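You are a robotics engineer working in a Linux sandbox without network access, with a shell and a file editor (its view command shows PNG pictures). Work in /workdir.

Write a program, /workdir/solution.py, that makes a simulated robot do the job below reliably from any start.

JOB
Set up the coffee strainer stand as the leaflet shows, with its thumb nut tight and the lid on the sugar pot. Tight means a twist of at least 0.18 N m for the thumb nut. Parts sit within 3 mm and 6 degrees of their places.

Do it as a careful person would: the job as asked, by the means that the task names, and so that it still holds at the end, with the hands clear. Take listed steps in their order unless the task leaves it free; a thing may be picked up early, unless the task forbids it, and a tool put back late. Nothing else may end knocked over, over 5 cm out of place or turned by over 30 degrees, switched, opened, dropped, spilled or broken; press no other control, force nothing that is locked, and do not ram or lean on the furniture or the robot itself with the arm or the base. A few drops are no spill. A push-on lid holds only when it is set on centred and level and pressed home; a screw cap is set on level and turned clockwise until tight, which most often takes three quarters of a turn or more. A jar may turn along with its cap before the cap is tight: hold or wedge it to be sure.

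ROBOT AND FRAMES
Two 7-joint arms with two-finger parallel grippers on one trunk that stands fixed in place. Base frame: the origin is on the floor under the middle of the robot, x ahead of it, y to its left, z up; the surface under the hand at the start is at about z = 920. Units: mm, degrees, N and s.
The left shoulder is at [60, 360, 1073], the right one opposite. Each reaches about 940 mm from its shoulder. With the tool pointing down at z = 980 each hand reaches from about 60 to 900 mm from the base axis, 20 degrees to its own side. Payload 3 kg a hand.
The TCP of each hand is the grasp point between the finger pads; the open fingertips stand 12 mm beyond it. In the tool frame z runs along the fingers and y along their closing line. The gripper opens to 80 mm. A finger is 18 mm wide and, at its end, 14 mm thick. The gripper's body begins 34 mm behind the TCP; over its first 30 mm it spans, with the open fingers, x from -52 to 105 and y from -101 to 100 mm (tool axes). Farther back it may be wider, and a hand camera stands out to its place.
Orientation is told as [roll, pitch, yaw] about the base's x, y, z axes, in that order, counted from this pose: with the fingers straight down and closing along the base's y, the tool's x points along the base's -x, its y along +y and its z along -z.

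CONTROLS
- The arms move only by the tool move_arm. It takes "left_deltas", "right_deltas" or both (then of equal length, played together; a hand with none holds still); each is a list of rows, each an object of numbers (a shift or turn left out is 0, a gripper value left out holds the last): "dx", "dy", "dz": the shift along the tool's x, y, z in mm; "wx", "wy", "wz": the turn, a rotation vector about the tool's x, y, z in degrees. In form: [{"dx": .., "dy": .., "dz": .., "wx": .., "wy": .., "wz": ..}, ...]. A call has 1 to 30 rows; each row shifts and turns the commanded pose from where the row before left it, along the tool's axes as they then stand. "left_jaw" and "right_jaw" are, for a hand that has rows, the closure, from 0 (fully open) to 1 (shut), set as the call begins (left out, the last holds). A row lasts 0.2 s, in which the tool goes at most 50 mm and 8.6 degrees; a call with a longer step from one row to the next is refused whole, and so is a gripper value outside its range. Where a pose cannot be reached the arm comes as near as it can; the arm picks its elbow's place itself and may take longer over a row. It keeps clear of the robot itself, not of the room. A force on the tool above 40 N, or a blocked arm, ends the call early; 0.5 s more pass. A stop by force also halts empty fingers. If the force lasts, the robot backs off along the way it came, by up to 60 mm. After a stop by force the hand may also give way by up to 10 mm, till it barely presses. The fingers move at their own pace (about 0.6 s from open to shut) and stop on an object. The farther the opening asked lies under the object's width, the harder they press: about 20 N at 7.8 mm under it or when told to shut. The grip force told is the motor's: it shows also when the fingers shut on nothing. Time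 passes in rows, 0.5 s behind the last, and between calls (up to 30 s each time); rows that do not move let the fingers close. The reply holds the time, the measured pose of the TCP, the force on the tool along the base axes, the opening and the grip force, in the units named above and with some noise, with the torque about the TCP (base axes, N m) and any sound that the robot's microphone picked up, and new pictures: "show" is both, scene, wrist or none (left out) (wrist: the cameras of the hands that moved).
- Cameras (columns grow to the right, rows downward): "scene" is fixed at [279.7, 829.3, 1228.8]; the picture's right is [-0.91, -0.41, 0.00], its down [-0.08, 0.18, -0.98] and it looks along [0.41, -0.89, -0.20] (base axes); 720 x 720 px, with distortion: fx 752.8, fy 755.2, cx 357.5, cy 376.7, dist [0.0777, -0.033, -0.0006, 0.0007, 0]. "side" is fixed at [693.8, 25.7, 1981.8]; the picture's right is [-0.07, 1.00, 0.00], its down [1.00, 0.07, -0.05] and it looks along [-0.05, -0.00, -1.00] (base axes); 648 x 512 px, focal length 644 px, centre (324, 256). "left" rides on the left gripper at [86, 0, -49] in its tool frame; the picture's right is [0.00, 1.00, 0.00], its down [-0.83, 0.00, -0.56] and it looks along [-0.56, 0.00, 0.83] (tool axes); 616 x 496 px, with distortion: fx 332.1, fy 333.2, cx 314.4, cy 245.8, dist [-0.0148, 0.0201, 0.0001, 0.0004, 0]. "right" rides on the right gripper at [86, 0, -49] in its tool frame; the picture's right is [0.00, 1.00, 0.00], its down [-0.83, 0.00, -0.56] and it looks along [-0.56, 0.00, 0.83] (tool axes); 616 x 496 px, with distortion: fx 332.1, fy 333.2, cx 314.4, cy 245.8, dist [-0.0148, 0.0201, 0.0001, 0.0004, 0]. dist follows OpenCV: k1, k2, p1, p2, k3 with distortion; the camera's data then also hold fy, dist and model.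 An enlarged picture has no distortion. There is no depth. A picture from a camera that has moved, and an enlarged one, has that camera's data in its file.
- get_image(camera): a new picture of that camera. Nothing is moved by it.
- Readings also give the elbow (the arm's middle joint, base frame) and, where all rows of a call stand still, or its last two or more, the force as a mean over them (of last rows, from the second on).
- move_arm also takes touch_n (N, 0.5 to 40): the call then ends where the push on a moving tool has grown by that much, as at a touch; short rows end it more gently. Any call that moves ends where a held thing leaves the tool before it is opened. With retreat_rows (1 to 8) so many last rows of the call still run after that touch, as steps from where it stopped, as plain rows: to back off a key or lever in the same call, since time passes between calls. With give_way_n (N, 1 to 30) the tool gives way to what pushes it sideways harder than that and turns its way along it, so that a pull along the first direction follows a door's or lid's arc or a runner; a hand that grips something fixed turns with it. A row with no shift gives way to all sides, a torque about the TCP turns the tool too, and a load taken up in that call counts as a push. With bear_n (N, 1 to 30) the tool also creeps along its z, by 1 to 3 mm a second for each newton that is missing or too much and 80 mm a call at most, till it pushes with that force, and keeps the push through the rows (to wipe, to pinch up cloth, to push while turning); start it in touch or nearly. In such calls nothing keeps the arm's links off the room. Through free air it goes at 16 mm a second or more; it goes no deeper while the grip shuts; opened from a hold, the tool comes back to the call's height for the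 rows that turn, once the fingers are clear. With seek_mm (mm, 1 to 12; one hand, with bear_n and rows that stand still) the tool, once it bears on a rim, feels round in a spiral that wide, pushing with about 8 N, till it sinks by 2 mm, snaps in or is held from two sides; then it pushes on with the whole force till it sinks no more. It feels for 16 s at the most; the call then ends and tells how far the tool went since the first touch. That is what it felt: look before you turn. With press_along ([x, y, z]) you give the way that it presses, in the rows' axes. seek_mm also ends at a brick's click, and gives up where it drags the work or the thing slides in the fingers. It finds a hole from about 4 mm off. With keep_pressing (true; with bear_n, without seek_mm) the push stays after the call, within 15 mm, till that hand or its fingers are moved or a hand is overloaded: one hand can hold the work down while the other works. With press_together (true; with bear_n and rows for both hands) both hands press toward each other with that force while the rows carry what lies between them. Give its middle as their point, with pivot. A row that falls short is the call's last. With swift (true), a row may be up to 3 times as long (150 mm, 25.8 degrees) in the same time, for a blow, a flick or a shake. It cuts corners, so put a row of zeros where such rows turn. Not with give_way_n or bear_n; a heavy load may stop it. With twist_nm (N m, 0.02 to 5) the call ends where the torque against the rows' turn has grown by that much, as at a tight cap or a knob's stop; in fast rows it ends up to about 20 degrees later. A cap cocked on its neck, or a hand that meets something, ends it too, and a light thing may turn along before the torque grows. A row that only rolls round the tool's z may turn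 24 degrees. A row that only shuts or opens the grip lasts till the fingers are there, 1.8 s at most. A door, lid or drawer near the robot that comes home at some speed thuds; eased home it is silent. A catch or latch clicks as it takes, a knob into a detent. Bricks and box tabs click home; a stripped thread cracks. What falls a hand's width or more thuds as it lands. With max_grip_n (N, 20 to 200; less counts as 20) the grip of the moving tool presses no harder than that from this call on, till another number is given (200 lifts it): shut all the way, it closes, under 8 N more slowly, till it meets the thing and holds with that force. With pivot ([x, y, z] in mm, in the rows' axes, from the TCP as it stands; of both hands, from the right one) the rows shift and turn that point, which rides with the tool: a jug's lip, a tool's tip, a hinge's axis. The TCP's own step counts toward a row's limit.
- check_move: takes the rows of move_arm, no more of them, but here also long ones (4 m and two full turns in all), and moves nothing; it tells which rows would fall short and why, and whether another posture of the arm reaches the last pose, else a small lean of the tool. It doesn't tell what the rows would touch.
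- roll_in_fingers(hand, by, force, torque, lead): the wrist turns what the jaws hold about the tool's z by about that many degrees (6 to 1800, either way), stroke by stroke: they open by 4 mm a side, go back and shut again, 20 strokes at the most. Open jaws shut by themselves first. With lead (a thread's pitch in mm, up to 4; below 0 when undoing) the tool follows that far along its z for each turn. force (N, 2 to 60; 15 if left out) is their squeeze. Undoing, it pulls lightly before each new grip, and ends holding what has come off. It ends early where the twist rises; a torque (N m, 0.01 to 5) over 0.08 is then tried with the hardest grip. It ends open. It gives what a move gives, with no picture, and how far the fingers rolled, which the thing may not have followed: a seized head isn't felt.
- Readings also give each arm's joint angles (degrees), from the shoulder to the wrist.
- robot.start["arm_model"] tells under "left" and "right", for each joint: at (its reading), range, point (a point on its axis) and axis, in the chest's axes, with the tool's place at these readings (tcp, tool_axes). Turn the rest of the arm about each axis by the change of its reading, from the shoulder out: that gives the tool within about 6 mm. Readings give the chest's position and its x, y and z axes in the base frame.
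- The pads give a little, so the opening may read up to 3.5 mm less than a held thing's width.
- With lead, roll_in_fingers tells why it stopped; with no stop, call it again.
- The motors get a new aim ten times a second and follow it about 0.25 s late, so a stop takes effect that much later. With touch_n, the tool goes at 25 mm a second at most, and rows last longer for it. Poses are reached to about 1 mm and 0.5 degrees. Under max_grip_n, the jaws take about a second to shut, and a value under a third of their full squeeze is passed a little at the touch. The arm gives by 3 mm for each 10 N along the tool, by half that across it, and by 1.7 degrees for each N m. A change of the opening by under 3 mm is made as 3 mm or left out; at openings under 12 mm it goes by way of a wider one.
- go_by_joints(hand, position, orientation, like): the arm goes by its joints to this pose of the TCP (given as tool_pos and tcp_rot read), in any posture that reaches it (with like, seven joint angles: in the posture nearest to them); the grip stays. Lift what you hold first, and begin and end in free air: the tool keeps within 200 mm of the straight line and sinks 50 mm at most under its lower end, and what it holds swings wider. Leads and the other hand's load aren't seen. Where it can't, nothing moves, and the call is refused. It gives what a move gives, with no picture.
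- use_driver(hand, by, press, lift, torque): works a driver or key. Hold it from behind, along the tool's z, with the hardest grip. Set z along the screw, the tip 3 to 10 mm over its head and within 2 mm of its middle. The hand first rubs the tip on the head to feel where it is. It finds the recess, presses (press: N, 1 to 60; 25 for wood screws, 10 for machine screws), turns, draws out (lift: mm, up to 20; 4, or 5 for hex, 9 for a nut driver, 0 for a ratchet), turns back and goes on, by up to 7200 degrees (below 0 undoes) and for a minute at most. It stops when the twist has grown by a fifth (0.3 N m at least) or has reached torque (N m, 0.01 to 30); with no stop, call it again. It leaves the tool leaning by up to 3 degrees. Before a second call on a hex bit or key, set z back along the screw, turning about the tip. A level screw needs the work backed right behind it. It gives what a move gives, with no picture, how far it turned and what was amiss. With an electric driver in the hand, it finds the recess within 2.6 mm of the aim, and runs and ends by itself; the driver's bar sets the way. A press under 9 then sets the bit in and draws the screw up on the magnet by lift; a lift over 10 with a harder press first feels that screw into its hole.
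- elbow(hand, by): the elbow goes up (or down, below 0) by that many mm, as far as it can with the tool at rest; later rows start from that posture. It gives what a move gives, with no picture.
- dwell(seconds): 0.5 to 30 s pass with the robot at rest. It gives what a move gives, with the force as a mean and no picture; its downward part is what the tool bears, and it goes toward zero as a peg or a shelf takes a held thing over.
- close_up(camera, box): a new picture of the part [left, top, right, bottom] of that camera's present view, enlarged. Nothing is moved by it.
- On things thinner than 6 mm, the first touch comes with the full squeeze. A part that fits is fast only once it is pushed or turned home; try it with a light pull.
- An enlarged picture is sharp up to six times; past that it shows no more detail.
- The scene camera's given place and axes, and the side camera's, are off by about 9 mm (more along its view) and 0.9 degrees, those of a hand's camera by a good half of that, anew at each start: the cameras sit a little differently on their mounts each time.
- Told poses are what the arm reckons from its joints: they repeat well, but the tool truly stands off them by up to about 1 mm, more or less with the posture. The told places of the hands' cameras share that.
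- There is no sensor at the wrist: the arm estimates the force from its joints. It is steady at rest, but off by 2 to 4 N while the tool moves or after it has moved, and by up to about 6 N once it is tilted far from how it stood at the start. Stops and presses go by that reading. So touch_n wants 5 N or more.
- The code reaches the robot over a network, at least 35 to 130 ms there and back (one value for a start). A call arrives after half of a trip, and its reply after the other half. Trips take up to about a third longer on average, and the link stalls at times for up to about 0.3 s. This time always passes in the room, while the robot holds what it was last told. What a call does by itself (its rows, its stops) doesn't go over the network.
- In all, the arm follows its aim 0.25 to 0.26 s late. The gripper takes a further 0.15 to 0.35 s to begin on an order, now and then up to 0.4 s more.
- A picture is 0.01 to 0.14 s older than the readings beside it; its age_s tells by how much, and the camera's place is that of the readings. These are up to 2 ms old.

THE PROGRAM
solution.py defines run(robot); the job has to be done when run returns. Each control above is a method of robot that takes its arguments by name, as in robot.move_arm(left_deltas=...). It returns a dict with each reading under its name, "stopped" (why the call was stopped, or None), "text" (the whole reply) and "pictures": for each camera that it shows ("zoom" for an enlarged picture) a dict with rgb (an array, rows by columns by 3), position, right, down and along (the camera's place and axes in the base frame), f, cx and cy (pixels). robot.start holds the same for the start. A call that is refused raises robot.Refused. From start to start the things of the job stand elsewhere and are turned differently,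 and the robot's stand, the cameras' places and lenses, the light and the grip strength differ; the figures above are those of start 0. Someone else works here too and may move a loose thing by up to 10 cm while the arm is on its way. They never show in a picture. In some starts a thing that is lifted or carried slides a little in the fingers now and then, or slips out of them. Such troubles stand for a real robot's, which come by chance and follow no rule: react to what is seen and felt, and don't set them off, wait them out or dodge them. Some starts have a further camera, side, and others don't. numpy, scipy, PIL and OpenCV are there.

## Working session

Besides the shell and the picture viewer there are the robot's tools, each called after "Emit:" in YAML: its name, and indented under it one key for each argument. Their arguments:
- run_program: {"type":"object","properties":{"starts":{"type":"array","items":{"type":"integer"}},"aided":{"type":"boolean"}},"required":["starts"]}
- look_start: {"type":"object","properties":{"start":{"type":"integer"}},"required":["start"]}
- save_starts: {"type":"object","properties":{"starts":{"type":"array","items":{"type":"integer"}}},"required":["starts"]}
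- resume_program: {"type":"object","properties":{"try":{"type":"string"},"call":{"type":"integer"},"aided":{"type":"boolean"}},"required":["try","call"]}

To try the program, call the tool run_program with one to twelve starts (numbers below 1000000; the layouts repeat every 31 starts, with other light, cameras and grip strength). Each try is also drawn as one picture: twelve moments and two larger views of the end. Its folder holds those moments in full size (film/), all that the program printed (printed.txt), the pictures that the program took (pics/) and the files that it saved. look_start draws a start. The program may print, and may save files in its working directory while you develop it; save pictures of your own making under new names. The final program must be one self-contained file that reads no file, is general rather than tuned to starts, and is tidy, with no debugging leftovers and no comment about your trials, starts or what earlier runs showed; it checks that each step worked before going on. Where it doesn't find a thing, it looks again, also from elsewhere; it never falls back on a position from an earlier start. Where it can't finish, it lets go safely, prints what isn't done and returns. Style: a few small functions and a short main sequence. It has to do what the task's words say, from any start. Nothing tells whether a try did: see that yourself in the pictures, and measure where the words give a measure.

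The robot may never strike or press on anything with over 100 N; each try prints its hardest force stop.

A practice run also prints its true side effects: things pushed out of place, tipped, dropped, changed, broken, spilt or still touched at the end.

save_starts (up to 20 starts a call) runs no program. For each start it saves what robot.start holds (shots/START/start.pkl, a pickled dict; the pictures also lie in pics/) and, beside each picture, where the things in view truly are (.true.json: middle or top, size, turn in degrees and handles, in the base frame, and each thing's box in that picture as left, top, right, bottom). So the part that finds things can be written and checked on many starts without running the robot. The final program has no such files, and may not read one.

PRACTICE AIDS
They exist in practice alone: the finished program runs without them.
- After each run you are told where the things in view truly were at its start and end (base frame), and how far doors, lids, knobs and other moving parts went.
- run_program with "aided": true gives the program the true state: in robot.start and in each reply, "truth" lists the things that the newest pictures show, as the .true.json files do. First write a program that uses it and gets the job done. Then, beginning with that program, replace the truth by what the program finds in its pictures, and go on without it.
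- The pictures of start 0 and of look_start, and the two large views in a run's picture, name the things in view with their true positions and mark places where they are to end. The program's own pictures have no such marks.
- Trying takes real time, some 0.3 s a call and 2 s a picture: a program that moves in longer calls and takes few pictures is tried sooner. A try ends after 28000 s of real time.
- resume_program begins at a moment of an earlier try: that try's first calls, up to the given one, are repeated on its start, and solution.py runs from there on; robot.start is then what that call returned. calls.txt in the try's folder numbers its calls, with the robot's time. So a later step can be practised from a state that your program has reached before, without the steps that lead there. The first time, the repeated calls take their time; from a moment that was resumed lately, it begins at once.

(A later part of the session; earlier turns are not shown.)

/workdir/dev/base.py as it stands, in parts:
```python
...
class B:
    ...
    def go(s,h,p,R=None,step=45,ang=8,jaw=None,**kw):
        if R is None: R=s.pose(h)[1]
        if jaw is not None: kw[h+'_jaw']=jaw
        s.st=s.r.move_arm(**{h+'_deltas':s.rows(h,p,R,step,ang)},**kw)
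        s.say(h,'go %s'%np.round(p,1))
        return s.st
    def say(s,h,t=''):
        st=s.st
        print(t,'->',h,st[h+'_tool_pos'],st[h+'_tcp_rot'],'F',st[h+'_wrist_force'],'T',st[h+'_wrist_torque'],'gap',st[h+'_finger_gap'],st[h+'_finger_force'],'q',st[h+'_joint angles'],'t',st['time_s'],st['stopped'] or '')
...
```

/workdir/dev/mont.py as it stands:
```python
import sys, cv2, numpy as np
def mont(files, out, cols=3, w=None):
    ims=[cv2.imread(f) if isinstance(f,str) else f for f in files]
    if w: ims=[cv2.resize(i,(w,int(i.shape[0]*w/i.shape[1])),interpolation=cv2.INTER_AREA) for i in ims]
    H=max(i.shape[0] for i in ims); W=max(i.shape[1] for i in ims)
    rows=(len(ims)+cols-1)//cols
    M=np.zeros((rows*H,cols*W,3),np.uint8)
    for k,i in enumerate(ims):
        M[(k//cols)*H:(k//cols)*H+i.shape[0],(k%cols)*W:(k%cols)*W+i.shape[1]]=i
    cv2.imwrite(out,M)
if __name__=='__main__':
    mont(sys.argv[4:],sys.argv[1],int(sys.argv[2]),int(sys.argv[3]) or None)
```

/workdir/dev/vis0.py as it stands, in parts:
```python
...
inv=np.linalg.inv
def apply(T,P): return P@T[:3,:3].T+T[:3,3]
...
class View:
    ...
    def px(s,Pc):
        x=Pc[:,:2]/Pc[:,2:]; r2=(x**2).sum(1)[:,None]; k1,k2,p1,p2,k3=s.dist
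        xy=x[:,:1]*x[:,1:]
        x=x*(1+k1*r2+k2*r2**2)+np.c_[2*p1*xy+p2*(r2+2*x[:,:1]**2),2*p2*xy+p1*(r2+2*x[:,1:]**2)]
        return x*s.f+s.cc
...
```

```bash
cd /workdir; rm -f dev/m.png; D=$(ls -d runs/* | tail -1); head -20 $D/printed.txt | cut -c1-130; python3 - $D <<'E'
import sys,pickle; sys.path.insert(0,'dev')
from vis0 import *
from mont import mont
out=[]
for k in (0,1):
    z,(p,R)=pickle.load(open(sys.argv[1]+f'/hand{k}.pkl','rb')); v=View(z); im=z['rgb'][...,::-1].copy()
    for a in range(-120,121,20):
        for zz in range(20,-261,-20):
            P=p+R@(np.array([a,0,zz]) if k==0 else np.array([0,a,zz])); u=v.px(apply(inv(v.T),P[None]))[0]
            cv2.circle(im,(int(u[0]),int(u[1])),3 if a%100==0 and zz%100==0 else 1,(0,0,255),-1)
    out.append(im)
mont(out,'dev/m.png',2)
E
```

```text
go [ 560.  150. 1130.] -> left [560.5, 149.5, 1129.7] [0.3, -0.2, 22.4] F [0.7, -0.3, 0.7] T [-0.13, 0.02, -0.2] gap 40.0 0.0 q [1
zero -> left [560.2, 149.8, 1130.1] [0.2, -0.2, 22.4] F [1.0, -0.2, 1.0] T [-0.12, 0.05, -0.24] gap 40.0 0.0 q [11.8, -3.1, 10.8, 
zero -> left [560.2, 149.8, 1130.2] [0.2, -0.2, 22.4] F [0.9, -0.1, 1.1] T [-0.14, 0.06, -0.24] gap 40.0 0.1 q [11.8, -3.1, 10.8, 
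go [ 560.  150. 1130.] -> left [560.2, 149.7, 1130.2] [-0.3, 0.0, -67.8] F [1.1, 0.2, 1.5] T [-0.17, 0.23, -0.05] gap 40.0 0.1 q [
zero -> left [560.1, 149.7, 1130.2] [-0.3, 0.0, -67.5] F [0.9, 0.3, 1.5] T [-0.18, 0.21, -0.04] gap 40.0 0.0 q [13.7, -3.0, 8.9, 1
zero -> left [560.1, 149.7, 1130.2] [-0.3, 0.0, -67.5] F [1.0, 0.3, 1.7] T [-0.18, 0.23, -0.05] gap 40.0 0.0 q [13.7, -3.0, 8.9, 1
dx 0.3 -> left [560.1, 149.7, 1130.2] [-0.3, 0.0, -67.5] F [0.9, 0.4, 1.6] T [-0.17, 0.2, -0.05] gap 40.0 0.1 q [13.7, -3.0, 8.9, 
dx 0.3 -> left [559.6, 150.6, 1130.3] [-0.3, 0.0, -67.5] F [-0.3, -0.8, 0.9] T [-0.03, 0.09, -0.02] gap 40.0 0.1 q [13.6, -3.1, 8.
dx 0.3 -> left [559.6, 150.5, 1130.4] [-0.3, 0.0, -67.5] F [-0.3, -0.8, 0.9] T [-0.01, 0.08, -0.01] gap 40.0 0.1 q [13.6, -3.1, 8.
dx 1 -> left [559.0, 151.7, 1130.2] [-0.3, -0.1, -67.5] F [0.5, -1.7, 0.9] T [0.08, 0.1, 0.0] gap 40.0 0.0 q [13.6, -3.3, 8.8, 113
dx 1 -> left [558.7, 152.5, 1130.5] [-0.3, -0.1, -67.5] F [0.6, -1.0, 0.7] T [0.0, 0.06, -0.05] gap 40.0 0.0 q [13.5, -3.4, 8.8, 1
dx -0.5 -> left [558.7, 152.4, 1130.5] [-0.3, 0.0, -67.5] F [0.6, -1.1, 0.8] T [0.02, 0.08, -0.06] gap 40.0 0.1 q [13.5, -3.4, 8.8
dx -0.5 -> left [559.2, 151.4, 1130.3] [-0.3, 0.0, -67.5] F [0.7, 0.6, 1.6] T [-0.12, 0.13, -0.06] gap 40.0 0.1 q [13.6, -3.2, 8.8
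dx -0.5 -> left [559.2, 151.4, 1130.3] [-0.3, 0.0, -67.5] F [0.7, 0.7, 1.6] T [-0.12, 0.15, -0.05] gap 40.0 0.0 q [13.6, -3.2, 8.8
go [ 560  150 1100] -> left [560.2, 149.7, 1098.9] [-0.1, 0.0, 0.2] F [0.8, -1.3, 0.8] T [0.21, 0.07, -0.12] gap 40.0 0.0 q [12.3,
go [ 560  150 1100] -> left [560.2, 149.8, 1100.6] [-0.2, 0.0, 0.0] F [0.5, -0.5, 0.9] T [0.14, 0.06, -0.14] gap 40.0 0.0 q [12.3,
go [ 560  150 1100] -> left [560.2, 149.8, 1100.6] [-0.2, 0.0, 0.0] F [0.3, -0.5, 0.8] T [0.13, 0.04, -0.16] gap 40.0 0.0 q [12.3,
{'stopped': None, 'text': 'left hand would fall short: row 3 (row 3: the arm is stretched; short by 61.0 mm and 0.0 degrees; no cl
time_s: 20.8
left_tool_pos: [799.4, 149.4, 1101.1]
```

View /workdir/dev/m.png

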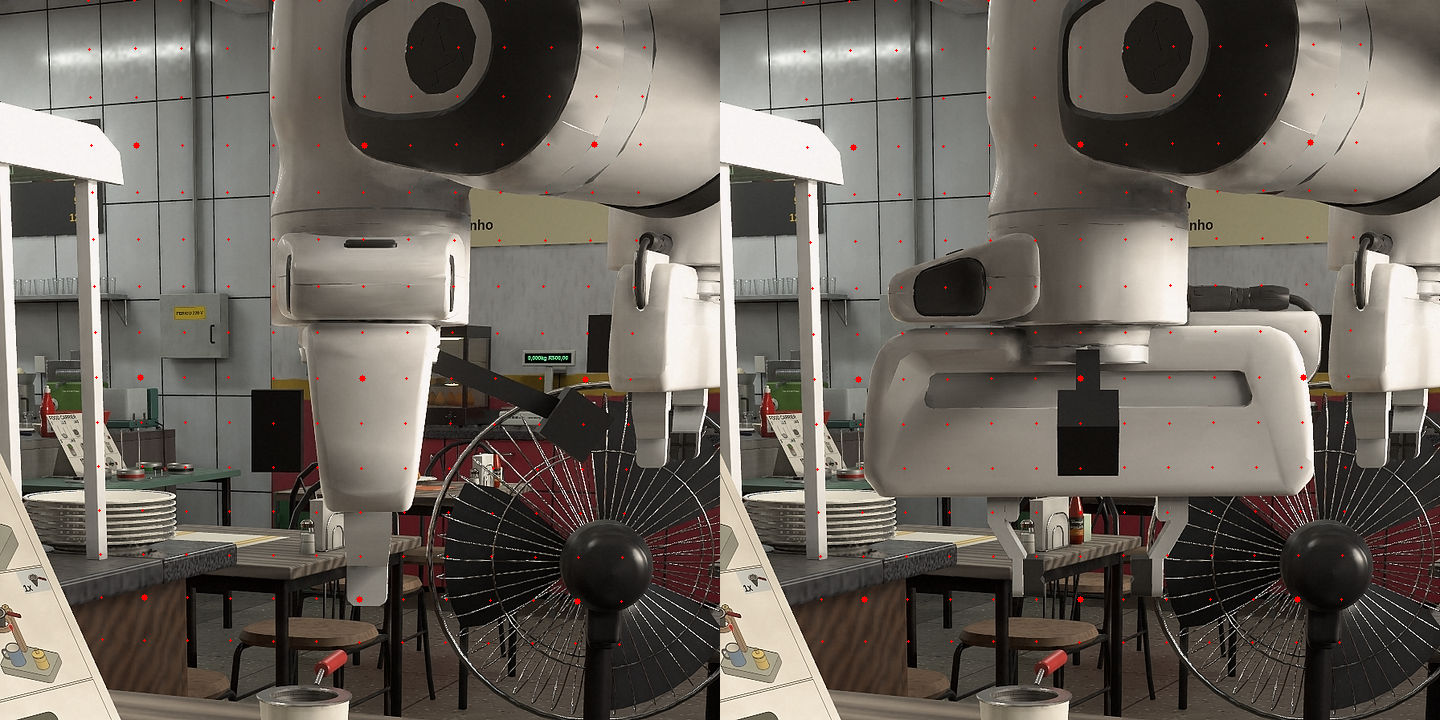

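```bash
cd /workdir; cat >> dev/base.py <<'E'
def pose(p=(0,0,0),yaw=0,pitch=0,roll=0):
    T=np.eye(4); T[:3,:3]=Rot.from_euler('xyz',[roll,pitch,yaw],degrees=True).as_matrix(); T[:3,3]=p; return T
DOWN=np.diag([-1.,1,-1,1]); inv=np.linalg.inv
def up(T,d): return pose((0,0,d))@T
def goT(b,h,T,**kw): return b.go(h,T[:3,3],T[:3,:3],**kw)
def fine(b,h,T):
    for i in range(3):
        goT(b,h,T)
        if np.linalg.norm(b.pose(h)[0]-T[:3,3])<.4: break
def extra(st):
    keys=('time_s','tool_pos','tcp_rot','wrist_','finger_','joint','elbow','chest','mean force')
    for l in st['text'].split('\n'):
        if not any(k in l.split(':')[0] for k in keys): print('   >>',l)
def still(b,h,n=2,**kw):
    b.st=b.r.move_arm(**{h+'_deltas':[{}]*n},**kw); b.say(h,'still %s'%kw); extra(b.st); return b.st
def truth(b,names):
    for t in b.st.get('truth',[]):
        if any(n in t['name'] for n in names): print('   TRUTH',{k:v for k,v in t.items() if k not in('box','size')})
def tool(b,h):
    T=np.eye(4); T[:3,3],T[:3,:3]=b.pose(h); return T
BASE=pose((678.6,56.0,920.3),-96.75)
E
cat > dev/e4.py <<'E'
def run(robot):
    b=B(robot); h='left'
    b.go('right',[450,-450,1250])
    P=pose((568.8,116.4,931.3),-90,90)
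    G=inv(P)@pose((568.8,116.4-128,937),-90,40)@DOWN
    goT(b,h,up(P@G,120),jaw=.45); fine(b,h,up(P@G,25)); goT(b,h,P@G,step=10)
    still(b,h,5,left_jaw=1)
    goT(b,h,up(P@G,150),step=20,show='wrist'); truth(b,['post'])
    best=max((BASE@pose((-40,47,7),k*90)@G for k in range(4)),key=lambda T:T[0,2])
    goT(b,h,pose((-100,0,90))@best)
    goT(b,h,up(best,60)); fine(b,h,up(best,26)); still(b,h,show='both'); truth(b,['post'])
    goT(b,h,up(best,-3),touch_n=10,step=4); extra(b.st)
    still(b,h,show='both'); truth(b,['post'])
E
cat dev/base.py dev/e4.py > solution.py
```

```text
(no output)
```

Emit:
run_program:
  starts: [0]
  aided: true

```text
start 0: the program ran to its end; ended at 23 s after 14 calls; force stops 1, the hardest at 54 N; side effects: none; picture: runs/007_start0/film.png
truly, at the start (base frame, mm): soapstone base middle [678.0, 56.0, 934.0], turned -97.0 degrees; square post middle [568.0, 24.0, 931.0], turned 90.0 degrees; enamel mug middle [595.0, 323.0, 949.0], turned -33.0 degrees; sugar pot middle [536.0, -123.0, 943.0], turned -123.0 degrees; sugar pot lid middle [594.0, -292.0, 934.0], turned -23.0 degrees; ring arm middle [464.0, 3.0, 927.0], turned -136.0 degrees; coffee strainer middle [750.0, -218.0, 970.0], turned -81.0 degrees; thumb nut middle [517.0, 157.0, 928.0], turned -8.0 degrees; drip beaker middle [745.0, -184.0, 955.0], turned -121.0 degrees
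truly, at the end (base frame, mm): soapstone base middle [678.0, 56.0, 934.0], turned -97.0 degrees; square post middle [568.0, 24.0, 931.0], turned 90.0 degrees; enamel mug middle [595.0, 323.0, 949.0], turned -33.0 degrees; sugar pot middle [536.0, -123.0, 943.0], turned -123.0 degrees; sugar pot lid middle [594.0, -292.0, 934.0], turned -23.0 degrees; ring arm middle [464.0, 3.0, 927.0], turned -136.0 degrees; coffee strainer middle [750.0, -218.0, 970.0], turned -81.0 degrees; thumb nut middle [517.0, 157.0, 928.0], turned -8.0 degrees; coffee stand leaflet middle [953.0, 82.0, 1053.0], turned -99.0 degrees; drip beaker middle [745.0, -184.0, 955.0], turned -121.0 degrees
-11.6 962. ] -> left [569.1, -12.1, 962.8] [0.5, 39.8, -89.5] F [4.8, -0.3, 9.8] T [-0.38, 0.05, 0.26] gap 45.1 2.0 q [31.6, 40.1, 18.7, 78.0, -36.8, 96.7, -33.5] t 7.8 
go [568.8 -11.6 937. ] -> left [570.4, -12.8, 961.6] [3.9, 40.2, -87.2] F [0.3, -1.3, 3.6] T [-0.27, 0.21, 0.24] gap 43.7 0.1 q [32.3, 39.5, 18.0, 79.3, -38.0, 95.3, -31.4] t 9.1 stopped in row 3 (left hand): the force on the tool passed its limit at 54 N (the readings are from after the stop); the commanded pose is now the measured one
still {'left_jaw': 1} -> left [570.2, -12.1, 960.8] [2.8, 40.2, -87.9] F [1.3, -0.8, 0.4] T [-0.09, 0.13, 0.2] gap 0.0 16.0 q [32.1, 39.8, 18.1, 78.9, -37.6, 95.7, -32.1] t 11.2 
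   >> stops so far: 1, the hardest at 54 N
go [ 568.8  -11.6 1087. ] -> left [569.5, -11.8, 1087.5] [0.1, 40.0, -90.0] F [0.2, 1.4, 0.7] T [-0.1, 0.03, -0.09] gap 0.0 15.7 q [33.8, 35.6, 18.2, 67.3, -36.3, 109.7, -41.1] t 13.2 
   TRUTH {'name': 'square post', 'centre': [568.0, 24.0, 931.0], 'yaw': 90.0, 'tilt': 90, 'foot_top_z': [920.0, 942.0]}
go [ 624.3   90.9 1145.3] -> left [624.1, 91.2, 1145.0] [-0.2, -50.0, -6.7] F [2.0, -0.8, 0.6] T [0.29, 0.29, -0.26] gap 0.0 15.4 q [10.1, -3.8, 12.5, 127.1, -56.1, 13.9, 66.3] t 16.9 
go [ 724.3   90.9 1115.3] -> left [723.6, 90.4, 1115.2] [-0.1, -49.8, -6.8] F [1.1, 1.9, 1.6] T [-0.08, 0.37, -0.48] gap 0.0 15.9 q [8.9, 13.7, 11.2, 109.9, -58.3, 13.5, 64.0] t 18.1 
go [ 724.3   90.9 1081.3] -> left [724.3, 90.8, 1081.5] [0.2, -50.5, -6.9] F [0.7, 1.0, 2.7] T [0.04, 0.33, -0.39] gap 0.0 15.4 q [11.8, 16.4, 7.1, 109.5, -69.0, 11.3, 74.6] t 18.9 
still {'show': 'both'} -> left [724.4, 91.5, 1081.0] [0.3, -50.3, -7.0] F [1.6, -0.3, 2.3] T [0.14, 0.36, -0.31] gap 0.0 15.9 q [11.7, 16.4, 7.3, 109.6, -68.5, 11.4, 74.1] t 19.9 
   >> stops so far: 1, the hardest at 54 N
   TRUTH {'name': 'square post', 'centre': [568.0, 24.0, 931.0], 'yaw': 90.0, 'tilt': 90, 'foot_top_z': [920.0, 942.0]}
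go [ 724.3   90.9 1052.3] -> left [724.7, 91.0, 1052.0] [0.0, -49.9, -6.7] F [2.2, 1.9, 2.8] T [-0.05, 0.55, -0.28] gap 0.0 15.6 q [13.4, 19.0, 4.9, 108.9, -75.0, 10.0, 81.0] t 22.1 
   >> stops so far: 1, the hardest at 54 N
still {'show': 'both'} -> left [724.6, 91.0, 1052.1] [-0.1, -49.9, -6.7] F [2.1, 2.0, 2.8] T [-0.03, 0.53, -0.28] gap 0.0 15.4 q [13.4, 19.0, 4.9, 108.9, -74.9, 10.0, 80.9] t 23.0 
   >> stops so far: 1, the hardest at 54 N
   TRUTH {'name': 'square post', 'centre': [568.0, 24.0, 931.0], 'yaw': 90.0, 'tilt': 90, 'foot_top_z': [920.0, 942.0]}
```

```bash
cd /workdir; rm -f dev/m.png; D=runs/007_start0; head -5 $D/printed.txt | cut -c1-200; ls $D/film; python3 -c "
import cv2;print(cv2.imread('$D/film.png').shape, cv2.imread('$D/film/'+sorted(__import__('os').listdir('$D/film'))[4]).shape)"; python3 dev/mont.py dev/m.png 2 0 $(ls $D/film/* | sed -n 5,6p)
```

```text
go [ 450 -450 1250] -> right [449.7, -449.8, 1249.7] [0.2, -0.1, 0.1] F [0.2, -0.9, -0.3] T [0.06, -0.08, 0.03] gap 80.0 0.0 q [-1.1, -28.4, -9.0, 120.4, -4.1, 87.7, -8.9] t 1.8 
go [ 568.8  -11.6 1057. ] -> left [568.0, -11.6, 1057.6] [-0.3, 40.3, -90.0] F [1.9, -0.3, 0.0] T [-0.14, 0.24, 0.17] gap 43.9 0.0 q [32.5, 36.4, 19.4, 70.4, -36.4, 107.1, -39.0] t 5.0 
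go [568.8 -11.6 962. ] -> left [570.4, -12.0, 962.9] [0.5, 39.8, -89.8] F [1.5, 0.8, 5.5] T [-0.44, 0.15, 0.39] gap 44.2 0.2 q [31.6, 40.1, 18.7, 78.0, -37.0, 96.5, -33.8] t 6.1 
go [568.8 -11.6 962. ] -> left [570.0, -12.0, 962.9] [0.5, 39.9, -89.8] F [4.6, 0.3, 6.8] T [-0.4, 0.06, 0.34] gap 44.9 2.2 q [31.6, 40.1, 18.7, 78.0, -37.0, 96.6, -33.8] t 6.9 
go [568.8 -11.6 962. ] -> left [569.1, -12.1, 962.8] [0.5, 39.8, -89.5] F [4.8, -0.3, 9.8] T [-0.38, 0.05, 0.26] gap 45.1 2.0 q [31.6, 40.1, 18.7, 78.0, -36.8, 96.7, -33.5] t 7.8 
00_0s.png
01_6s.png
02_6s.png
03_11s.png
04_11s.png
05_17s.png
06_17s.png
07_20s.png
08_20s.png
09_23s.png
10_23s.png
11_23s.png
(1000, 1280, 3) (400, 640, 3)
```

View /workdir/dev/m.png

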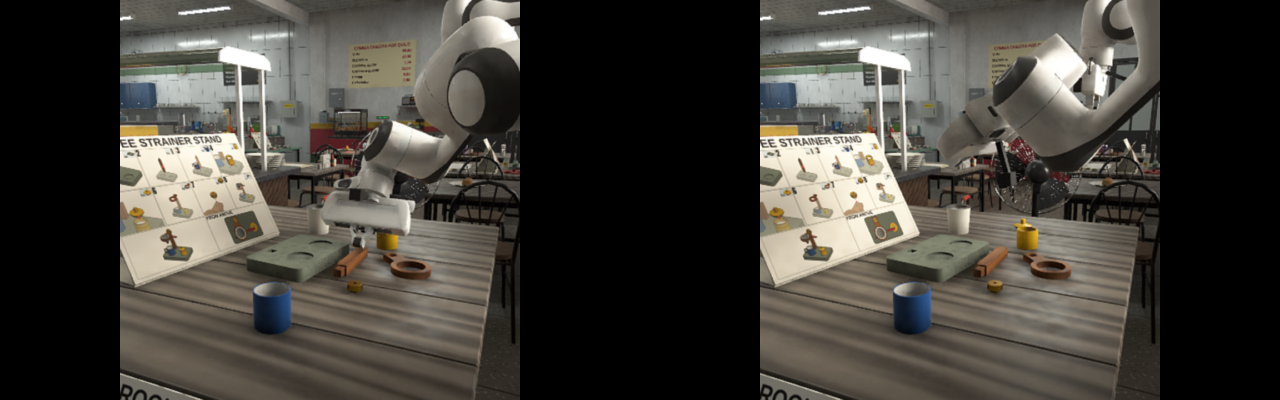

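```bash
cd /workdir; cat > dev/e4.py <<'E'
def run(robot):
    b=B(robot); h='left'
    b.go('right',[450,-450,1250])
    P=pose((568.8,116.4,931.3),-90,90)
    G=inv(P)@pose((568.8,116.4-122,937),-90,40)@DOWN
    goT(b,h,up(P@G,120),jaw=.65); fine(b,h,up(P@G,40)); goT(b,h,P@G,step=10,touch_n=10)
    still(b,h,5,left_jaw=1)
    goT(b,h,up(P@G,150),step=20,show='wrist'); truth(b,['post'])
    best=max((BASE@pose((-40,47,7),k*90)@G for k in range(4)),key=lambda T:T[0,2])
    goT(b,h,pose((-100,0,90))@best)
    goT(b,h,up(best,60)); fine(b,h,up(best,26)); still(b,h,show='both'); truth(b,['post'])
    goT(b,h,up(best,-3),touch_n=10,step=4); extra(b.st)
    still(b,h,show='both'); truth(b,['post'])
E
cat dev/base.py dev/e4.py > solution.py
```

```text
(no output)
```

Emit:
run_program:
  starts: [0]
  aided: true

```text
start 0: the program ran to its end; ended at 25 s after 16 calls; force stops 0; side effects: mq post is still touched; picture: runs/008_start0/film.png
truly, at the start (base frame, mm): soapstone base middle [678.0, 56.0, 934.0], turned -97.0 degrees; square post middle [568.0, 24.0, 931.0], turned 90.0 degrees; enamel mug middle [595.0, 323.0, 949.0], turned -33.0 degrees; sugar pot middle [536.0, -123.0, 943.0], turned -123.0 degrees; sugar pot lid middle [594.0, -292.0, 934.0], turned -23.0 degrees; ring arm middle [464.0, 3.0, 927.0], turned -136.0 degrees; coffee strainer middle [750.0, -218.0, 970.0], turned -81.0 degrees; thumb nut middle [517.0, 157.0, 928.0], turned -8.0 degrees; drip beaker middle [745.0, -184.0, 955.0], turned -121.0 degrees
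truly, at the end (base frame, mm): soapstone base middle [678.0, 56.0, 934.0], turned -97.0 degrees; square post middle [741.0, 89.0, 1040.0], turned -7.0 degrees; enamel mug middle [595.0, 323.0, 949.0], turned -33.0 degrees; sugar pot middle [536.0, -123.0, 943.0], turned -123.0 degrees; sugar pot lid middle [594.0, -292.0, 934.0], turned -23.0 degrees; ring arm middle [464.0, 3.0, 927.0], turned -136.0 degrees; coffee strainer middle [750.0, -218.0, 970.0], turned -81.0 degrees; thumb nut middle [517.0, 157.0, 928.0], turned -8.0 degrees; coffee stand leaflet middle [953.0, 82.0, 1053.0], turned -99.0 degrees; drip beaker middle [745.0, -184.0, 955.0], turned -121.0 degrees
eft [569.2, -5.9, 947.7] [0.5, 40.0, -89.7] F [0.8, -1.2, 1.7] T [-0.15, 0.19, 0.21] gap 21.6 19.6 q [31.1, 40.1, 18.4, 80.3, -37.1, 94.6, -33.0] t 11.9 
go [ 568.8   -5.6 1087. ] -> left [569.0, -5.1, 1086.1] [-0.3, 39.9, -90.3] F [1.2, 0.2, 0.4] T [-0.21, 0.09, 0.14] gap 21.6 19.7 q [32.9, 34.5, 18.4, 69.3, -36.0, 108.9, -41.2] t 13.9 
   TRUTH {'name': 'square post', 'centre': [569.0, 24.0, 1070.0], 'yaw': -170.0, 'tilt': 90, 'foot_top_z': [1058.0, 1081.0]}
go [ 624.3   90.9 1139.3] -> left [624.5, 90.7, 1140.1] [0.0, -49.9, -6.6] F [1.5, -0.1, 1.1] T [0.21, 0.37, -0.26] gap 21.6 20.3 q [10.2, -3.3, 12.5, 127.1, -57.7, 13.9, 67.9] t 17.6 
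go [ 724.3   90.9 1109.3] -> left [724.0, 90.6, 1109.1] [0.0, -50.0, -6.7] F [1.6, 0.6, 1.8] T [-0.01, 0.52, -0.41] gap 21.6 19.9 q [9.1, 14.2, 10.8, 109.8, -60.5, 13.3, 66.2] t 18.8 
go [ 724.3   90.9 1075.3] -> left [724.3, 90.7, 1074.7] [0.0, -49.9, -7.0] F [0.9, 1.1, -0.2] T [0.08, 0.38, -0.22] gap 21.6 20.0 q [11.3, 16.9, 7.6, 109.6, -69.0, 11.1, 74.5] t 19.6 
go [ 724.3   90.9 1075.3] -> left [725.3, 91.1, 1075.9] [0.0, -49.9, -7.0] F [1.4, 1.2, -1.0] T [0.04, 0.33, -0.29] gap 21.6 19.9 q [11.2, 17.0, 7.7, 109.5, -68.7, 11.1, 74.1] t 20.4 
go [ 724.3   90.9 1075.3] -> left [724.1, 90.5, 1075.6] [0.5, -50.3, -6.8] F [2.9, -0.1, 0.5] T [0.18, 0.51, -0.27] gap 21.6 20.0 q [11.9, 16.8, 7.1, 109.4, -70.5, 11.6, 76.2] t 21.2 
still {'show': 'both'} -> left [724.1, 90.5, 1075.6] [0.5, -50.3, -6.8] F [2.9, 0.0, 0.6] T [0.18, 0.51, -0.27] gap 21.6 20.0 q [11.9, 16.8, 7.1, 109.4, -70.5, 11.6, 76.2] t 22.2 
   TRUTH {'name': 'square post', 'centre': [741.0, 89.0, 1046.0], 'yaw': -7.0, 'tilt': 0, 'foot_top_z': [954.0, 1138.0]}
go [ 724.3   90.9 1046.3] -> left [724.6, 91.3, 1069.7] [-0.1, -50.3, -6.3] F [2.4, 0.8, 0.9] T [0.21, 0.27, -0.17] gap 21.6 20.4 q [12.2, 17.4, 6.5, 109.3, -71.8, 10.9, 77.8] t 23.8 stopped in row 5 (left hand): the force on the tool changed by as much as was asked; the commanded pose now lies on the row's line, as far along as the tool got
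   >> stopped in row 5 (left hand): the force on the tool changed by as much as was asked; the commanded pose now lies on the row's line, as far along as the tool got
still {'show': 'both'} -> left [724.6, 91.3, 1069.7] [-0.2, -50.3, -6.3] F [2.4, 0.6, 0.9] T [0.22, 0.25, -0.15] gap 21.6 20.1 q [12.2, 17.4, 6.5, 109.4, -71.8, 10.9, 77.8] t 24.7 
   TRUTH {'name': 'square post', 'centre': [741.0, 89.0, 1040.0], 'yaw': -7.0, 'tilt': 0, 'foot_top_z': [948.0, 1132.0]}
```

```bash
cd /workdir; rm -f dev/m.png; D=$(ls -d runs/* | tail -1); head -7 $D/printed.txt | cut -c1-150; python3 dev/mont.py dev/m.png 2 0 $(ls $D/pics/*left.png | tail -2)
```

```text
go [ 450 -450 1250] -> right [449.2, -449.7, 1250.4] [0.2, -0.1, 0.1] F [0.2, -0.7, -0.6] T [0.14, -0.05, 0.01] gap 80.0 0.0 q [-1.1, -28.5, -9.0, 120
go [ 568.8   -5.6 1057. ] -> left [568.4, -6.3, 1057.2] [-0.1, 39.8, -89.9] F [1.3, -0.3, -0.8] T [-0.07, 0.2, 0.21] gap 28.1 0.0 q [31.7, 35.1, 19.4,
go [568.8  -5.6 977. ] -> left [568.4, -5.0, 977.2] [-0.1, 40.2, -90.3] F [0.8, 0.3, 1.3] T [-0.4, 0.22, 0.26] gap 28.1 0.0 q [31.1, 38.4, 18.8, 78.8,
go [568.8  -5.6 977. ] -> left [569.6, -5.1, 976.4] [-0.2, 40.1, -89.9] F [1.2, 0.8, 0.3] T [-0.3, 0.13, 0.32] gap 28.1 0.0 q [31.1, 38.7, 18.7, 78.3,
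go [568.8  -5.6 977. ] -> left [568.6, -6.2, 977.2] [0.4, 40.0, -89.9] F [0.1, 0.6, 0.3] T [-0.26, 0.07, 0.18] gap 28.1 0.1 q [31.1, 38.3, 18.8, 79.0,
go [568.8  -5.6 937. ] -> left [569.2, -5.9, 947.8] [0.5, 40.0, -89.7] F [0.2, -0.4, 3.4] T [-0.2, 0.14, 0.23] gap 27.8 0.0 q [31.1, 40.1, 18.4, 80.3,
still {'left_jaw': 1} -> left [569.2, -5.9, 947.7] [0.5, 40.0, -89.7] F [0.8, -1.2, 1.7] T [-0.15, 0.19, 0.21] gap 21.6 19.6 q [31.1, 40.1, 18.4, 80.3
```

View /workdir/dev/m.png

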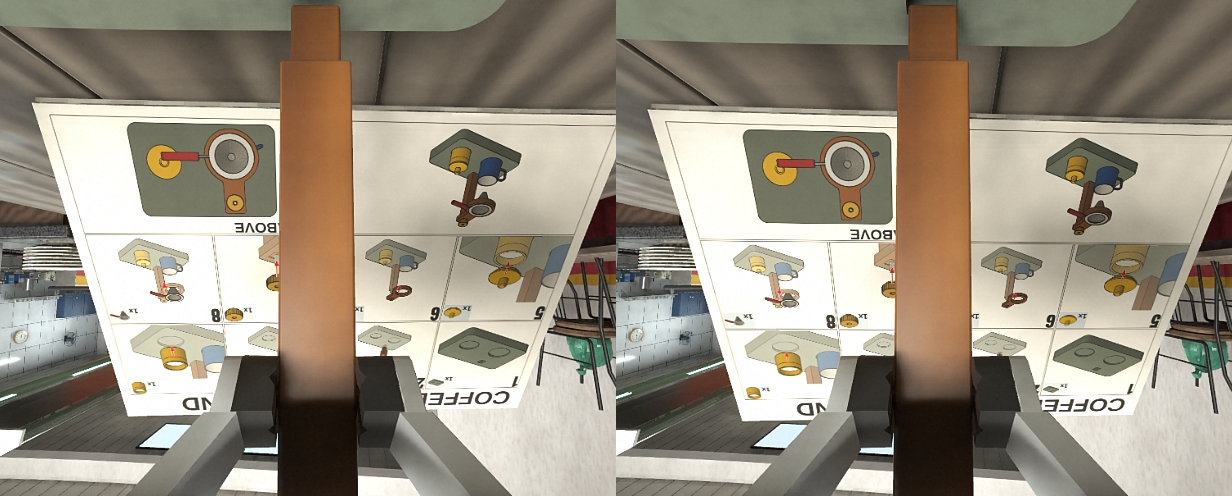

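```bash
cd /workdir; cat > dev/e4.py <<'E'
def run(robot):
    b=B(robot); h='left'
    b.go('right',[450,-450,1250])
    P=pose((568.8,116.4,931.3),-90,90)
    G=inv(P)@pose((567.0,116.4-104,937),-90,40)@DOWN
    goT(b,h,up(P@G,120),jaw=.66); goT(b,h,up(P@G,40)); goT(b,h,P@G,step=10,touch_n=10)
    still(b,h,5,left_jaw=1)
    G=inv(P)@tool(b,h); print(G); G[1,3]=0
    goT(b,h,up(P@G,150),step=20); 
    best=max((BASE@pose((-40,47,7),k*90)@G for k in range(4)),key=lambda T:T[0,2])
    goT(b,h,pose((-100,0,90))@best)
    goT(b,h,up(best,60)); fine(b,h,up(best,26)); still(b,h,show='both'); truth(b,['post'])
    goT(b,h,up(best,-3),touch_n=10,step=4); extra(b.st)
    still(b,h,show='both'); truth(b,['post'])
    Rt=b.pose(h)[1]
    still(b,h,3,bear_n=12,seek_mm=4,press_along=list(Rt.T@[0,0,-1]),show='both'); truth(b,['post'])
E
cat dev/base.py dev/e4.py > solution.py
```

```text
(no output)
```

Emit:
run_program:
  starts: [0]
  aided: true

```text
start 0: the program ran to its end; ended at 41 s after 15 calls; force stops 0; side effects: mq post is still touched; picture: runs/009_start0/film.png
truly, at the start (base frame, mm): soapstone base middle [678.0, 56.0, 934.0], turned -97.0 degrees; square post middle [568.0, 24.0, 931.0], turned 90.0 degrees; enamel mug middle [595.0, 323.0, 949.0], turned -33.0 degrees; sugar pot middle [536.0, -123.0, 943.0], turned -123.0 degrees; sugar pot lid middle [594.0, -292.0, 934.0], turned -23.0 degrees; ring arm middle [464.0, 3.0, 927.0], turned -136.0 degrees; coffee strainer middle [750.0, -218.0, 970.0], turned -81.0 degrees; thumb nut middle [517.0, 157.0, 928.0], turned -8.0 degrees; drip beaker middle [745.0, -184.0, 955.0], turned -121.0 degrees
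truly, at the end (base frame, mm): soapstone base middle [678.0, 56.0, 934.0], turned -97.0 degrees; square post middle [730.0, 90.0, 1019.0], turned -7.0 degrees; enamel mug middle [595.0, 323.0, 949.0], turned -33.0 degrees; sugar pot middle [536.0, -123.0, 943.0], turned -123.0 degrees; sugar pot lid middle [594.0, -292.0, 934.0], turned -23.0 degrees; ring arm middle [464.0, 3.0, 927.0], turned -136.0 degrees; coffee strainer middle [750.0, -218.0, 970.0], turned -81.0 degrees; thumb nut middle [517.0, 157.0, 928.0], turned -8.0 degrees; coffee stand leaflet middle [953.0, 82.0, 1053.0], turned -99.0 degrees; drip beaker middle [745.0, -184.0, 955.0], turned -121.0 degrees
0149164e-01  1.04500000e+02]
 [ 0.00000000e+00  0.00000000e+00  0.00000000e+00  1.00000000e+00]]
go [ 568.8   11.9 1092.8] -> left [569.4, 12.5, 1092.0] [0.1, 40.1, -89.7] F [-0.3, -1.1, 0.2] T [0.12, 0.05, -0.12] gap 21.6 20.4 q [31.3, 31.4, 18.3, 73.4, -35.8, 107.5, -41.5] t 12.6 
go [ 618.6   91.6 1121.8] -> left [618.5, 91.1, 1122.4] [-0.4, -50.3, -6.2] F [2.4, 0.1, 0.8] T [0.14, 0.24, -0.42] gap 21.6 19.5 q [9.7, -2.6, 12.6, 128.0, -65.2, 12.8, 75.5] t 16.2 
go [ 718.6   91.6 1091.8] -> left [718.7, 92.5, 1091.2] [-0.3, -50.3, -6.2] F [0.8, 0.0, 1.7] T [0.17, 0.44, -0.25] gap 21.6 20.1 q [8.4, 14.8, 10.9, 110.7, -67.6, 12.2, 73.2] t 17.4 
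go [ 718.6   91.6 1057.8] -> left [718.2, 90.4, 1057.5] [-0.3, -50.3, -5.8] F [1.3, 1.6, 1.9] T [0.03, 0.51, -0.45] gap 21.6 19.8 q [11.1, 17.7, 7.9, 109.9, -77.1, 11.4, 83.3] t 18.1 
go [ 718.6   91.6 1057.8] -> left [719.1, 92.7, 1058.2] [-0.7, -49.8, -6.0] F [2.0, 0.0, 1.1] T [0.11, 0.37, -0.36] gap 21.6 20.6 q [10.2, 17.6, 8.4, 110.2, -75.1, 10.7, 80.9] t 18.9 
go [ 718.6   91.6 1057.8] -> left [718.4, 90.8, 1057.9] [-0.3, -50.2, -5.7] F [0.5, 0.1, 1.6] T [0.15, 0.37, -0.31] gap 21.6 20.3 q [11.0, 17.6, 8.0, 110.0, -76.8, 11.4, 83.0] t 19.7 
still {'show': 'both'} -> left [718.4, 90.9, 1057.6] [-0.3, -50.2, -5.8] F [0.4, 0.1, 1.6] T [0.14, 0.38, -0.3] gap 21.6 20.2 q [11.0, 17.6, 8.0, 110.0, -76.8, 11.4, 83.0] t 20.7 
   TRUTH {'name': 'square post', 'centre': [730.0, 90.0, 1046.0], 'yaw': -6.0, 'tilt': 0, 'foot_top_z': [954.0, 1138.0]}
go [ 718.6   91.6 1028.8] -> left [717.7, 91.3, 1030.8] [-0.1, -50.5, -6.2] F [1.3, 1.3, 5.4] T [0.15, 0.56, -0.27] gap 21.6 20.0 q [12.7, 20.1, 5.8, 109.0, -85.5, 10.3, 91.5] t 23.0 
still {'show': 'both'} -> left [717.8, 91.3, 1030.8] [-0.1, -50.4, -6.2] F [2.4, 0.9, 5.9] T [0.15, 0.49, -0.24] gap 21.6 19.8 q [12.7, 20.1, 5.8, 109.0, -85.2, 10.4, 91.3] t 23.9 
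   TRUTH {'name': 'square post', 'centre': [729.0, 90.0, 1019.0], 'yaw': -7.0, 'tilt': 0, 'foot_top_z': [927.0, 1111.0]}
still {'bear_n': 12, 'seek_mm': 4, 'press_along': [np.float64(0.7705132427757894), np.float64(0.00111251417041245), np.float64(0.6374230188966808)], 'show': 'both'} -> left [718.8, 91.9, 1027.3] [-0.2, -50.5, -7.7] F [1.1, -0.7, 7.6] T [0.12, 0.18, -0.06] gap 21.6 19.9 q [12.6, 20.7, 5.2, 108.6, -86.7, 8.6, 91.5] t 40.8 
   >> the left tool went since the first touch: [0.9, 0.6, -3.4]
   TRUTH {'name': 'square post', 'centre': [730.0, 90.0, 1019.0], 'yaw': -7.0, 'tilt': 1, 'foot_top_z': [927.0, 1111.0]}
```

```bash
cd /workdir; tail -3 runs/009_start0/calls.txt; cat > dev/e5.py <<'E'
def run(robot):
    b=B(robot); h='left'
    still(b,h,4,left_jaw=.5)
    T=tool(b,h); goT(b,h,pose((-80,0,80))@T)
    A=pose((447.7,20.7,920.3),-135.6)
    G=pose((0,66,14),90)@DOWN
    goT(b,h,up(A@G,200)); goT(b,h,up(A@G,30),jaw=.45); goT(b,h,A@G,step=10,touch_n=10)
    still(b,h,5,left_jaw=1)
    G=inv(A)@tool(b,h); print(G); G[0,3]=0
    goT(b,h,up(A@G,230),step=30,show='wrist')
    D=BASE@pose((-40,-24,163))
    goT(b,h,up(D@G,60)); goT(b,h,up(D@G,18),step=15); still(b,h,show='both'); truth(b,['post','ring'])
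    goT(b,h,up(D@G,-3),touch_n=8,step=4); extra(b.st)
    still(b,h,show='both'); truth(b,['post','ring'])
    still(b,h,4,left_jaw=.4)
    goT(b,h,up(tool(b,h),40)); goT(b,h,pose((550,150,1160))@DOWN)
    N=pose((518,158,920.3)); G=pose((0,0,16))@DOWN
    goT(b,h,up(N@G,30)); goT(b,h,N@G,step=10,touch_n=10); still(b,h,5,left_jaw=1)
    G=inv(N)@tool(b,h); print(G); G[1,3]=0
    goT(b,h,up(N@G,220),step=30,show='wrist')
    D=BASE@pose((-40,47,191),96.75)
    goT(b,h,up(D@G,30)); goT(b,h,up(D@G,4),step=10);still(b,h,show='both'); truth(b,['post','ring','nut'])
    goT(b,h,up(D@G,-14),touch_n=6,step=3); still(b,h,show='both'); truth(b,['post','ring','nut'])
E
cat dev/base.py dev/e5.py > solution.py
```

```text
13 23.0 s move_arm
14 23.9 s move_arm
15 40.8 s move_arm
```

Emit:
resume_program:
  try: "009_start0"
  call: 14
  aided: true

```text
start 0: the program ran to its end; ended at 65 s after 24 calls; force stops 0; side effects: mq nut is still touched; picture: runs/010_start0/film.png
truly, at the start (base frame, mm): soapstone base middle [678.0, 56.0, 934.0], turned -97.0 degrees; square post middle [568.0, 24.0, 931.0], turned 90.0 degrees; enamel mug middle [595.0, 323.0, 949.0], turned -33.0 degrees; sugar pot middle [536.0, -123.0, 943.0], turned -123.0 degrees; sugar pot lid middle [594.0, -292.0, 934.0], turned -23.0 degrees; ring arm middle [464.0, 3.0, 927.0], turned -136.0 degrees; coffee strainer middle [750.0, -218.0, 970.0], turned -81.0 degrees; thumb nut middle [517.0, 157.0, 928.0], turned -8.0 degrees; drip beaker middle [745.0, -184.0, 955.0], turned -121.0 degrees
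truly, at the end (base frame, mm): soapstone base middle [678.0, 56.0, 934.0], turned -97.0 degrees; square post middle [728.0, 90.0, 1019.0], turned -7.0 degrees; enamel mug middle [595.0, 323.0, 949.0], turned -33.0 degrees; sugar pot middle [536.0, -123.0, 943.0], turned -123.0 degrees; sugar pot lid middle [594.0, -292.0, 934.0], turned -23.0 degrees; ring arm middle [679.0, 96.0, 1086.0], turned -97.0 degrees; coffee strainer middle [750.0, -218.0, 970.0], turned -81.0 degrees; thumb nut middle [729.0, 90.0, 1119.0], turned -9.0 degrees; coffee stand leaflet middle [953.0, 82.0, 1053.0], turned -99.0 degrees; drip beaker middle [745.0, -184.0, 955.0], turned -121.0 degrees
 1.2] T [-0.08, -0.02, 0.12] gap 48.3 0.1 q [15.6, 3.5, 8.1, 136.3, -0.4, 40.2, 24.2] t 52.5 
still {'left_jaw': 1} -> left [518.0, 158.5, 936.8] [-0.2, 0.0, 0.2] F [1.0, -0.3, 4.1] T [0.0, -0.03, 0.1] gap 26.2 19.7 q [15.6, 3.5, 8.1, 136.4, -0.4, 40.1, 24.2] t 55.2 
[[-9.99993908e-01 -3.49063015e-03  1.21846473e-05  0.00000000e+00]
 [-3.49065142e-03  9.99987815e-01 -3.49063015e-03  5.00000000e-01]
 [ 0.00000000e+00 -3.49065142e-03 -9.99993908e-01  1.65000000e+01]
 [ 0.00000000e+00  0.00000000e+00  0.00000000e+00  1.00000000e+00]]
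go [ 518.   158.  1156.8] -> left [517.0, 156.7, 1155.2] [0.2, 0.2, 0.2] F [0.5, -1.5, 0.4] T [0.02, -0.02, -0.2] gap 26.2 20.0 q [15.3, -10.9, 8.0, 118.2, 1.5, 72.8, 23.0] t 57.4 
go [ 730.    90.2 1157.8] -> left [729.6, 89.7, 1160.1] [-0.3, -0.1, 0.2] F [1.1, -1.1, 1.7] T [0.12, 0.05, -0.01] gap 26.2 19.6 q [17.4, 35.4, 7.8, 54.8, -4.3, 89.9, 23.9] t 59.8 
go [ 730.    90.2 1131.8] -> left [729.8, 90.0, 1131.0] [-0.2, -0.1, 0.2] F [-0.2, 0.1, 0.4] T [-0.14, -0.14, 0.05] gap 26.2 20.2 q [16.9, 33.8, 7.8, 61.7, -4.2, 84.6, 24.0] t 61.7 
still {'show': 'both'} -> left [729.8, 90.0, 1131.2] [-0.3, -0.1, 0.2] F [-0.3, 0.1, 0.4] T [-0.14, -0.15, 0.05] gap 26.2 19.6 q [16.9, 33.7, 7.8, 61.7, -4.2, 84.6, 23.9] t 62.7 
   TRUTH {'name': 'square post', 'centre': [728.0, 90.0, 1019.0], 'yaw': -7.0, 'tilt': 1, 'foot_top_z': [927.0, 1112.0]}
   TRUTH {'name': 'ring arm', 'centre': [679.0, 96.0, 1086.0], 'yaw': -97.0, 'tilt': 6, 'foot_top_z': [1072.0, 1100.0]}
   TRUTH {'name': 'thumb nut', 'centre': [729.0, 90.0, 1122.0], 'yaw': -9.0, 'tilt': 0, 'foot_top_z': [1114.0, 1131.0]}
go [ 730.    90.2 1113.8] -> left [729.9, 90.4, 1127.8] [-0.2, -0.1, 0.1] F [1.6, -0.1, 2.2] T [-0.11, 0.05, 0.11] gap 26.0 20.1 q [16.9, 33.7, 7.8, 62.3, -4.1, 84.1, 24.0] t 64.0 stopped in row 4 (left hand): the force on the tool changed by as much as was asked; the commanded pose now lies on the row's line, as far along as the tool got
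still {'show': 'both'} -> left [730.0, 90.4, 1127.8] [-0.2, -0.1, 0.2] F [1.5, -0.1, 2.3] T [-0.12, 0.03, 0.1] gap 26.0 19.8 q [16.9, 33.7, 7.8, 62.3, -4.1, 84.1, 24.0] t 65.0 
   TRUTH {'name': 'square post', 'centre': [728.0, 90.0, 1019.0], 'yaw': -7.0, 'tilt': 1, 'foot_top_z': [927.0, 1112.0]}
   TRUTH {'name': 'ring arm', 'centre': [679.0, 96.0, 1086.0], 'yaw': -97.0, 'tilt': 6, 'foot_top_z': [1072.0, 1100.0]}
   TRUTH {'name': 'thumb nut', 'centre': [729.0, 90.0, 1119.0], 'yaw': -9.0, 'tilt': 1, 'foot_top_z': [1111.0, 1127.0]}
```

```bash
cd /workdir; rm -f dev/m.png; D=$(ls -d runs/* | tail -1); grep -v '^ \[' $D/printed.txt | head -22| cut -c1-140; python3 dev/mont.py dev/m.png 3 480 $(ls $D/pics/*left.png | tail -6)
```

```text
still {'left_jaw': 0.5} -> left [718.0, 91.3, 1030.7] [-0.2, -50.4, -6.1] F [2.4, 0.5, 1.7] T [0.09, 0.46, -0.25] gap 39.8 0.0 q [12.6, 20.1
go [ 638.    91.3 1110.7] -> left [638.1, 92.2, 1108.4] [-0.2, -50.5, -6.1] F [2.2, -0.2, 1.9] T [0.09, 0.34, -0.25] gap 39.8 0.1 q [12.2, 1
go [ 493.9  -26.5 1134.3] -> left [493.7, -26.5, 1134.7] [0.0, 0.1, -45.9] F [1.0, 0.5, 1.7] T [-0.2, 0.21, -0.05] gap 39.8 0.0 q [24.9, 3.8
go [493.9 -26.5 964.3] -> left [493.8, -27.5, 964.2] [-0.2, -0.1, -45.3] F [1.6, -0.4, 0.1] T [-0.19, 0.01, -0.06] gap 43.7 0.0 q [25.4, 13.
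go [493.9 -26.5 934.3] -> left [493.8, -26.5, 934.8] [-0.1, 0.4, -45.8] F [0.0, -1.0, 1.3] T [0.0, -0.08, -0.04] gap 43.7 0.0 q [25.7, 16.3,
still {'left_jaw': 1} -> left [493.7, -25.9, 934.7] [0.1, -0.1, -45.8] F [-0.2, -0.1, 1.9] T [0.06, -0.1, 0.03] gap 31.5 19.7 q [25.7, 16.0,
[[-3.49064610e-03 -9.99992395e-01 -1.73922541e-03 -2.61431595e-01]
go [ 493.5  -26.1 1164.7] -> left [494.5, -26.4, 1164.0] [0.1, -0.2, -45.8] F [0.6, 0.1, 0.1] T [0.08, 0.0, -0.1] gap 31.5 19.6 q [24.4, 3.4
go [ 724.5   90.8 1157.7] -> left [723.7, 90.9, 1157.0] [0.4, 0.3, -6.9] F [1.2, -0.3, 0.6] T [-0.08, 0.05, -0.03] gap 31.5 19.7 q [17.9, 34
go [ 724.5   90.8 1115.7] -> left [724.7, 90.5, 1116.0] [-0.1, -0.6, -6.9] F [-0.2, 0.3, 1.8] T [-0.1, -0.07, -0.06] gap 31.5 19.8 q [17.2, 
still {'show': 'both'} -> left [724.8, 90.5, 1115.5] [-0.1, -0.5, -6.9] F [0.5, 0.0, 1.4] T [-0.09, -0.02, -0.02] gap 31.5 19.6 q [17.3, 31.
   TRUTH {'name': 'square post', 'centre': [729.0, 90.0, 1019.0], 'yaw': -7.0, 'tilt': 0, 'foot_top_z': [927.0, 1111.0]}
   TRUTH {'name': 'ring arm', 'centre': [683.0, 95.0, 1108.0], 'yaw': -96.0, 'tilt': 1, 'foot_top_z': [1100.0, 1115.0]}
go [ 724.5   90.8 1094.7] -> left [724.9, 90.5, 1097.5] [0.1, 0.1, -6.9] F [0.4, -1.3, 5.2] T [0.0, -0.03, 0.12] gap 31.5 19.7 q [17.2, 32.1
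still {'show': 'both'} -> left [724.9, 90.5, 1097.5] [0.1, 0.1, -6.9] F [0.4, -1.3, 5.4] T [-0.01, -0.04, 0.12] gap 31.5 19.8 q [17.2, 32.1,
   TRUTH {'name': 'square post', 'centre': [730.0, 90.0, 1019.0], 'yaw': -7.0, 'tilt': 0, 'foot_top_z': [927.0, 1111.0]}
   TRUTH {'name': 'ring arm', 'centre': [683.0, 95.0, 1090.0], 'yaw': -96.0, 'tilt': 0, 'foot_top_z': [1083.0, 1097.0]}
still {'left_jaw': 0.4} -> left [725.0, 90.5, 1094.4] [0.1, 0.1, -6.9] F [0.7, -1.5, 0.9] T [0.01, -0.03, 0.07] gap 48.3 0.1 q [17.2, 32.1, 
go [ 725.    90.5 1134.4] -> left [724.4, 91.2, 1134.7] [0.1, 0.0, -6.9] F [1.9, -0.1, 0.8] T [-0.02, 0.12, -0.15] gap 48.3 0.0 q [17.5, 32.
go [ 550.  150. 1160.] -> left [551.4, 149.9, 1160.3] [0.2, 0.1, -0.3] F [1.0, -0.5, 1.3] T [0.11, 0.09, -0.16] gap 48.3 0.1 q [15.6, -4.9, 
go [518.  158.  966.3] -> left [517.8, 156.9, 966.8] [-0.2, 0.1, 0.2] F [1.4, -0.9, -1.2] T [0.08, 0.07, -0.11] gap 48.3 0.0 q [15.7, 0.3, 8
go [518.  158.  936.3] -> left [517.9, 158.4, 936.4] [-0.2, 0.1, 0.2] F [1.1, 0.6, 1.2] T [-0.08, -0.02, 0.12] gap 48.3 0.1 q [15.6, 3.5, 8.
```

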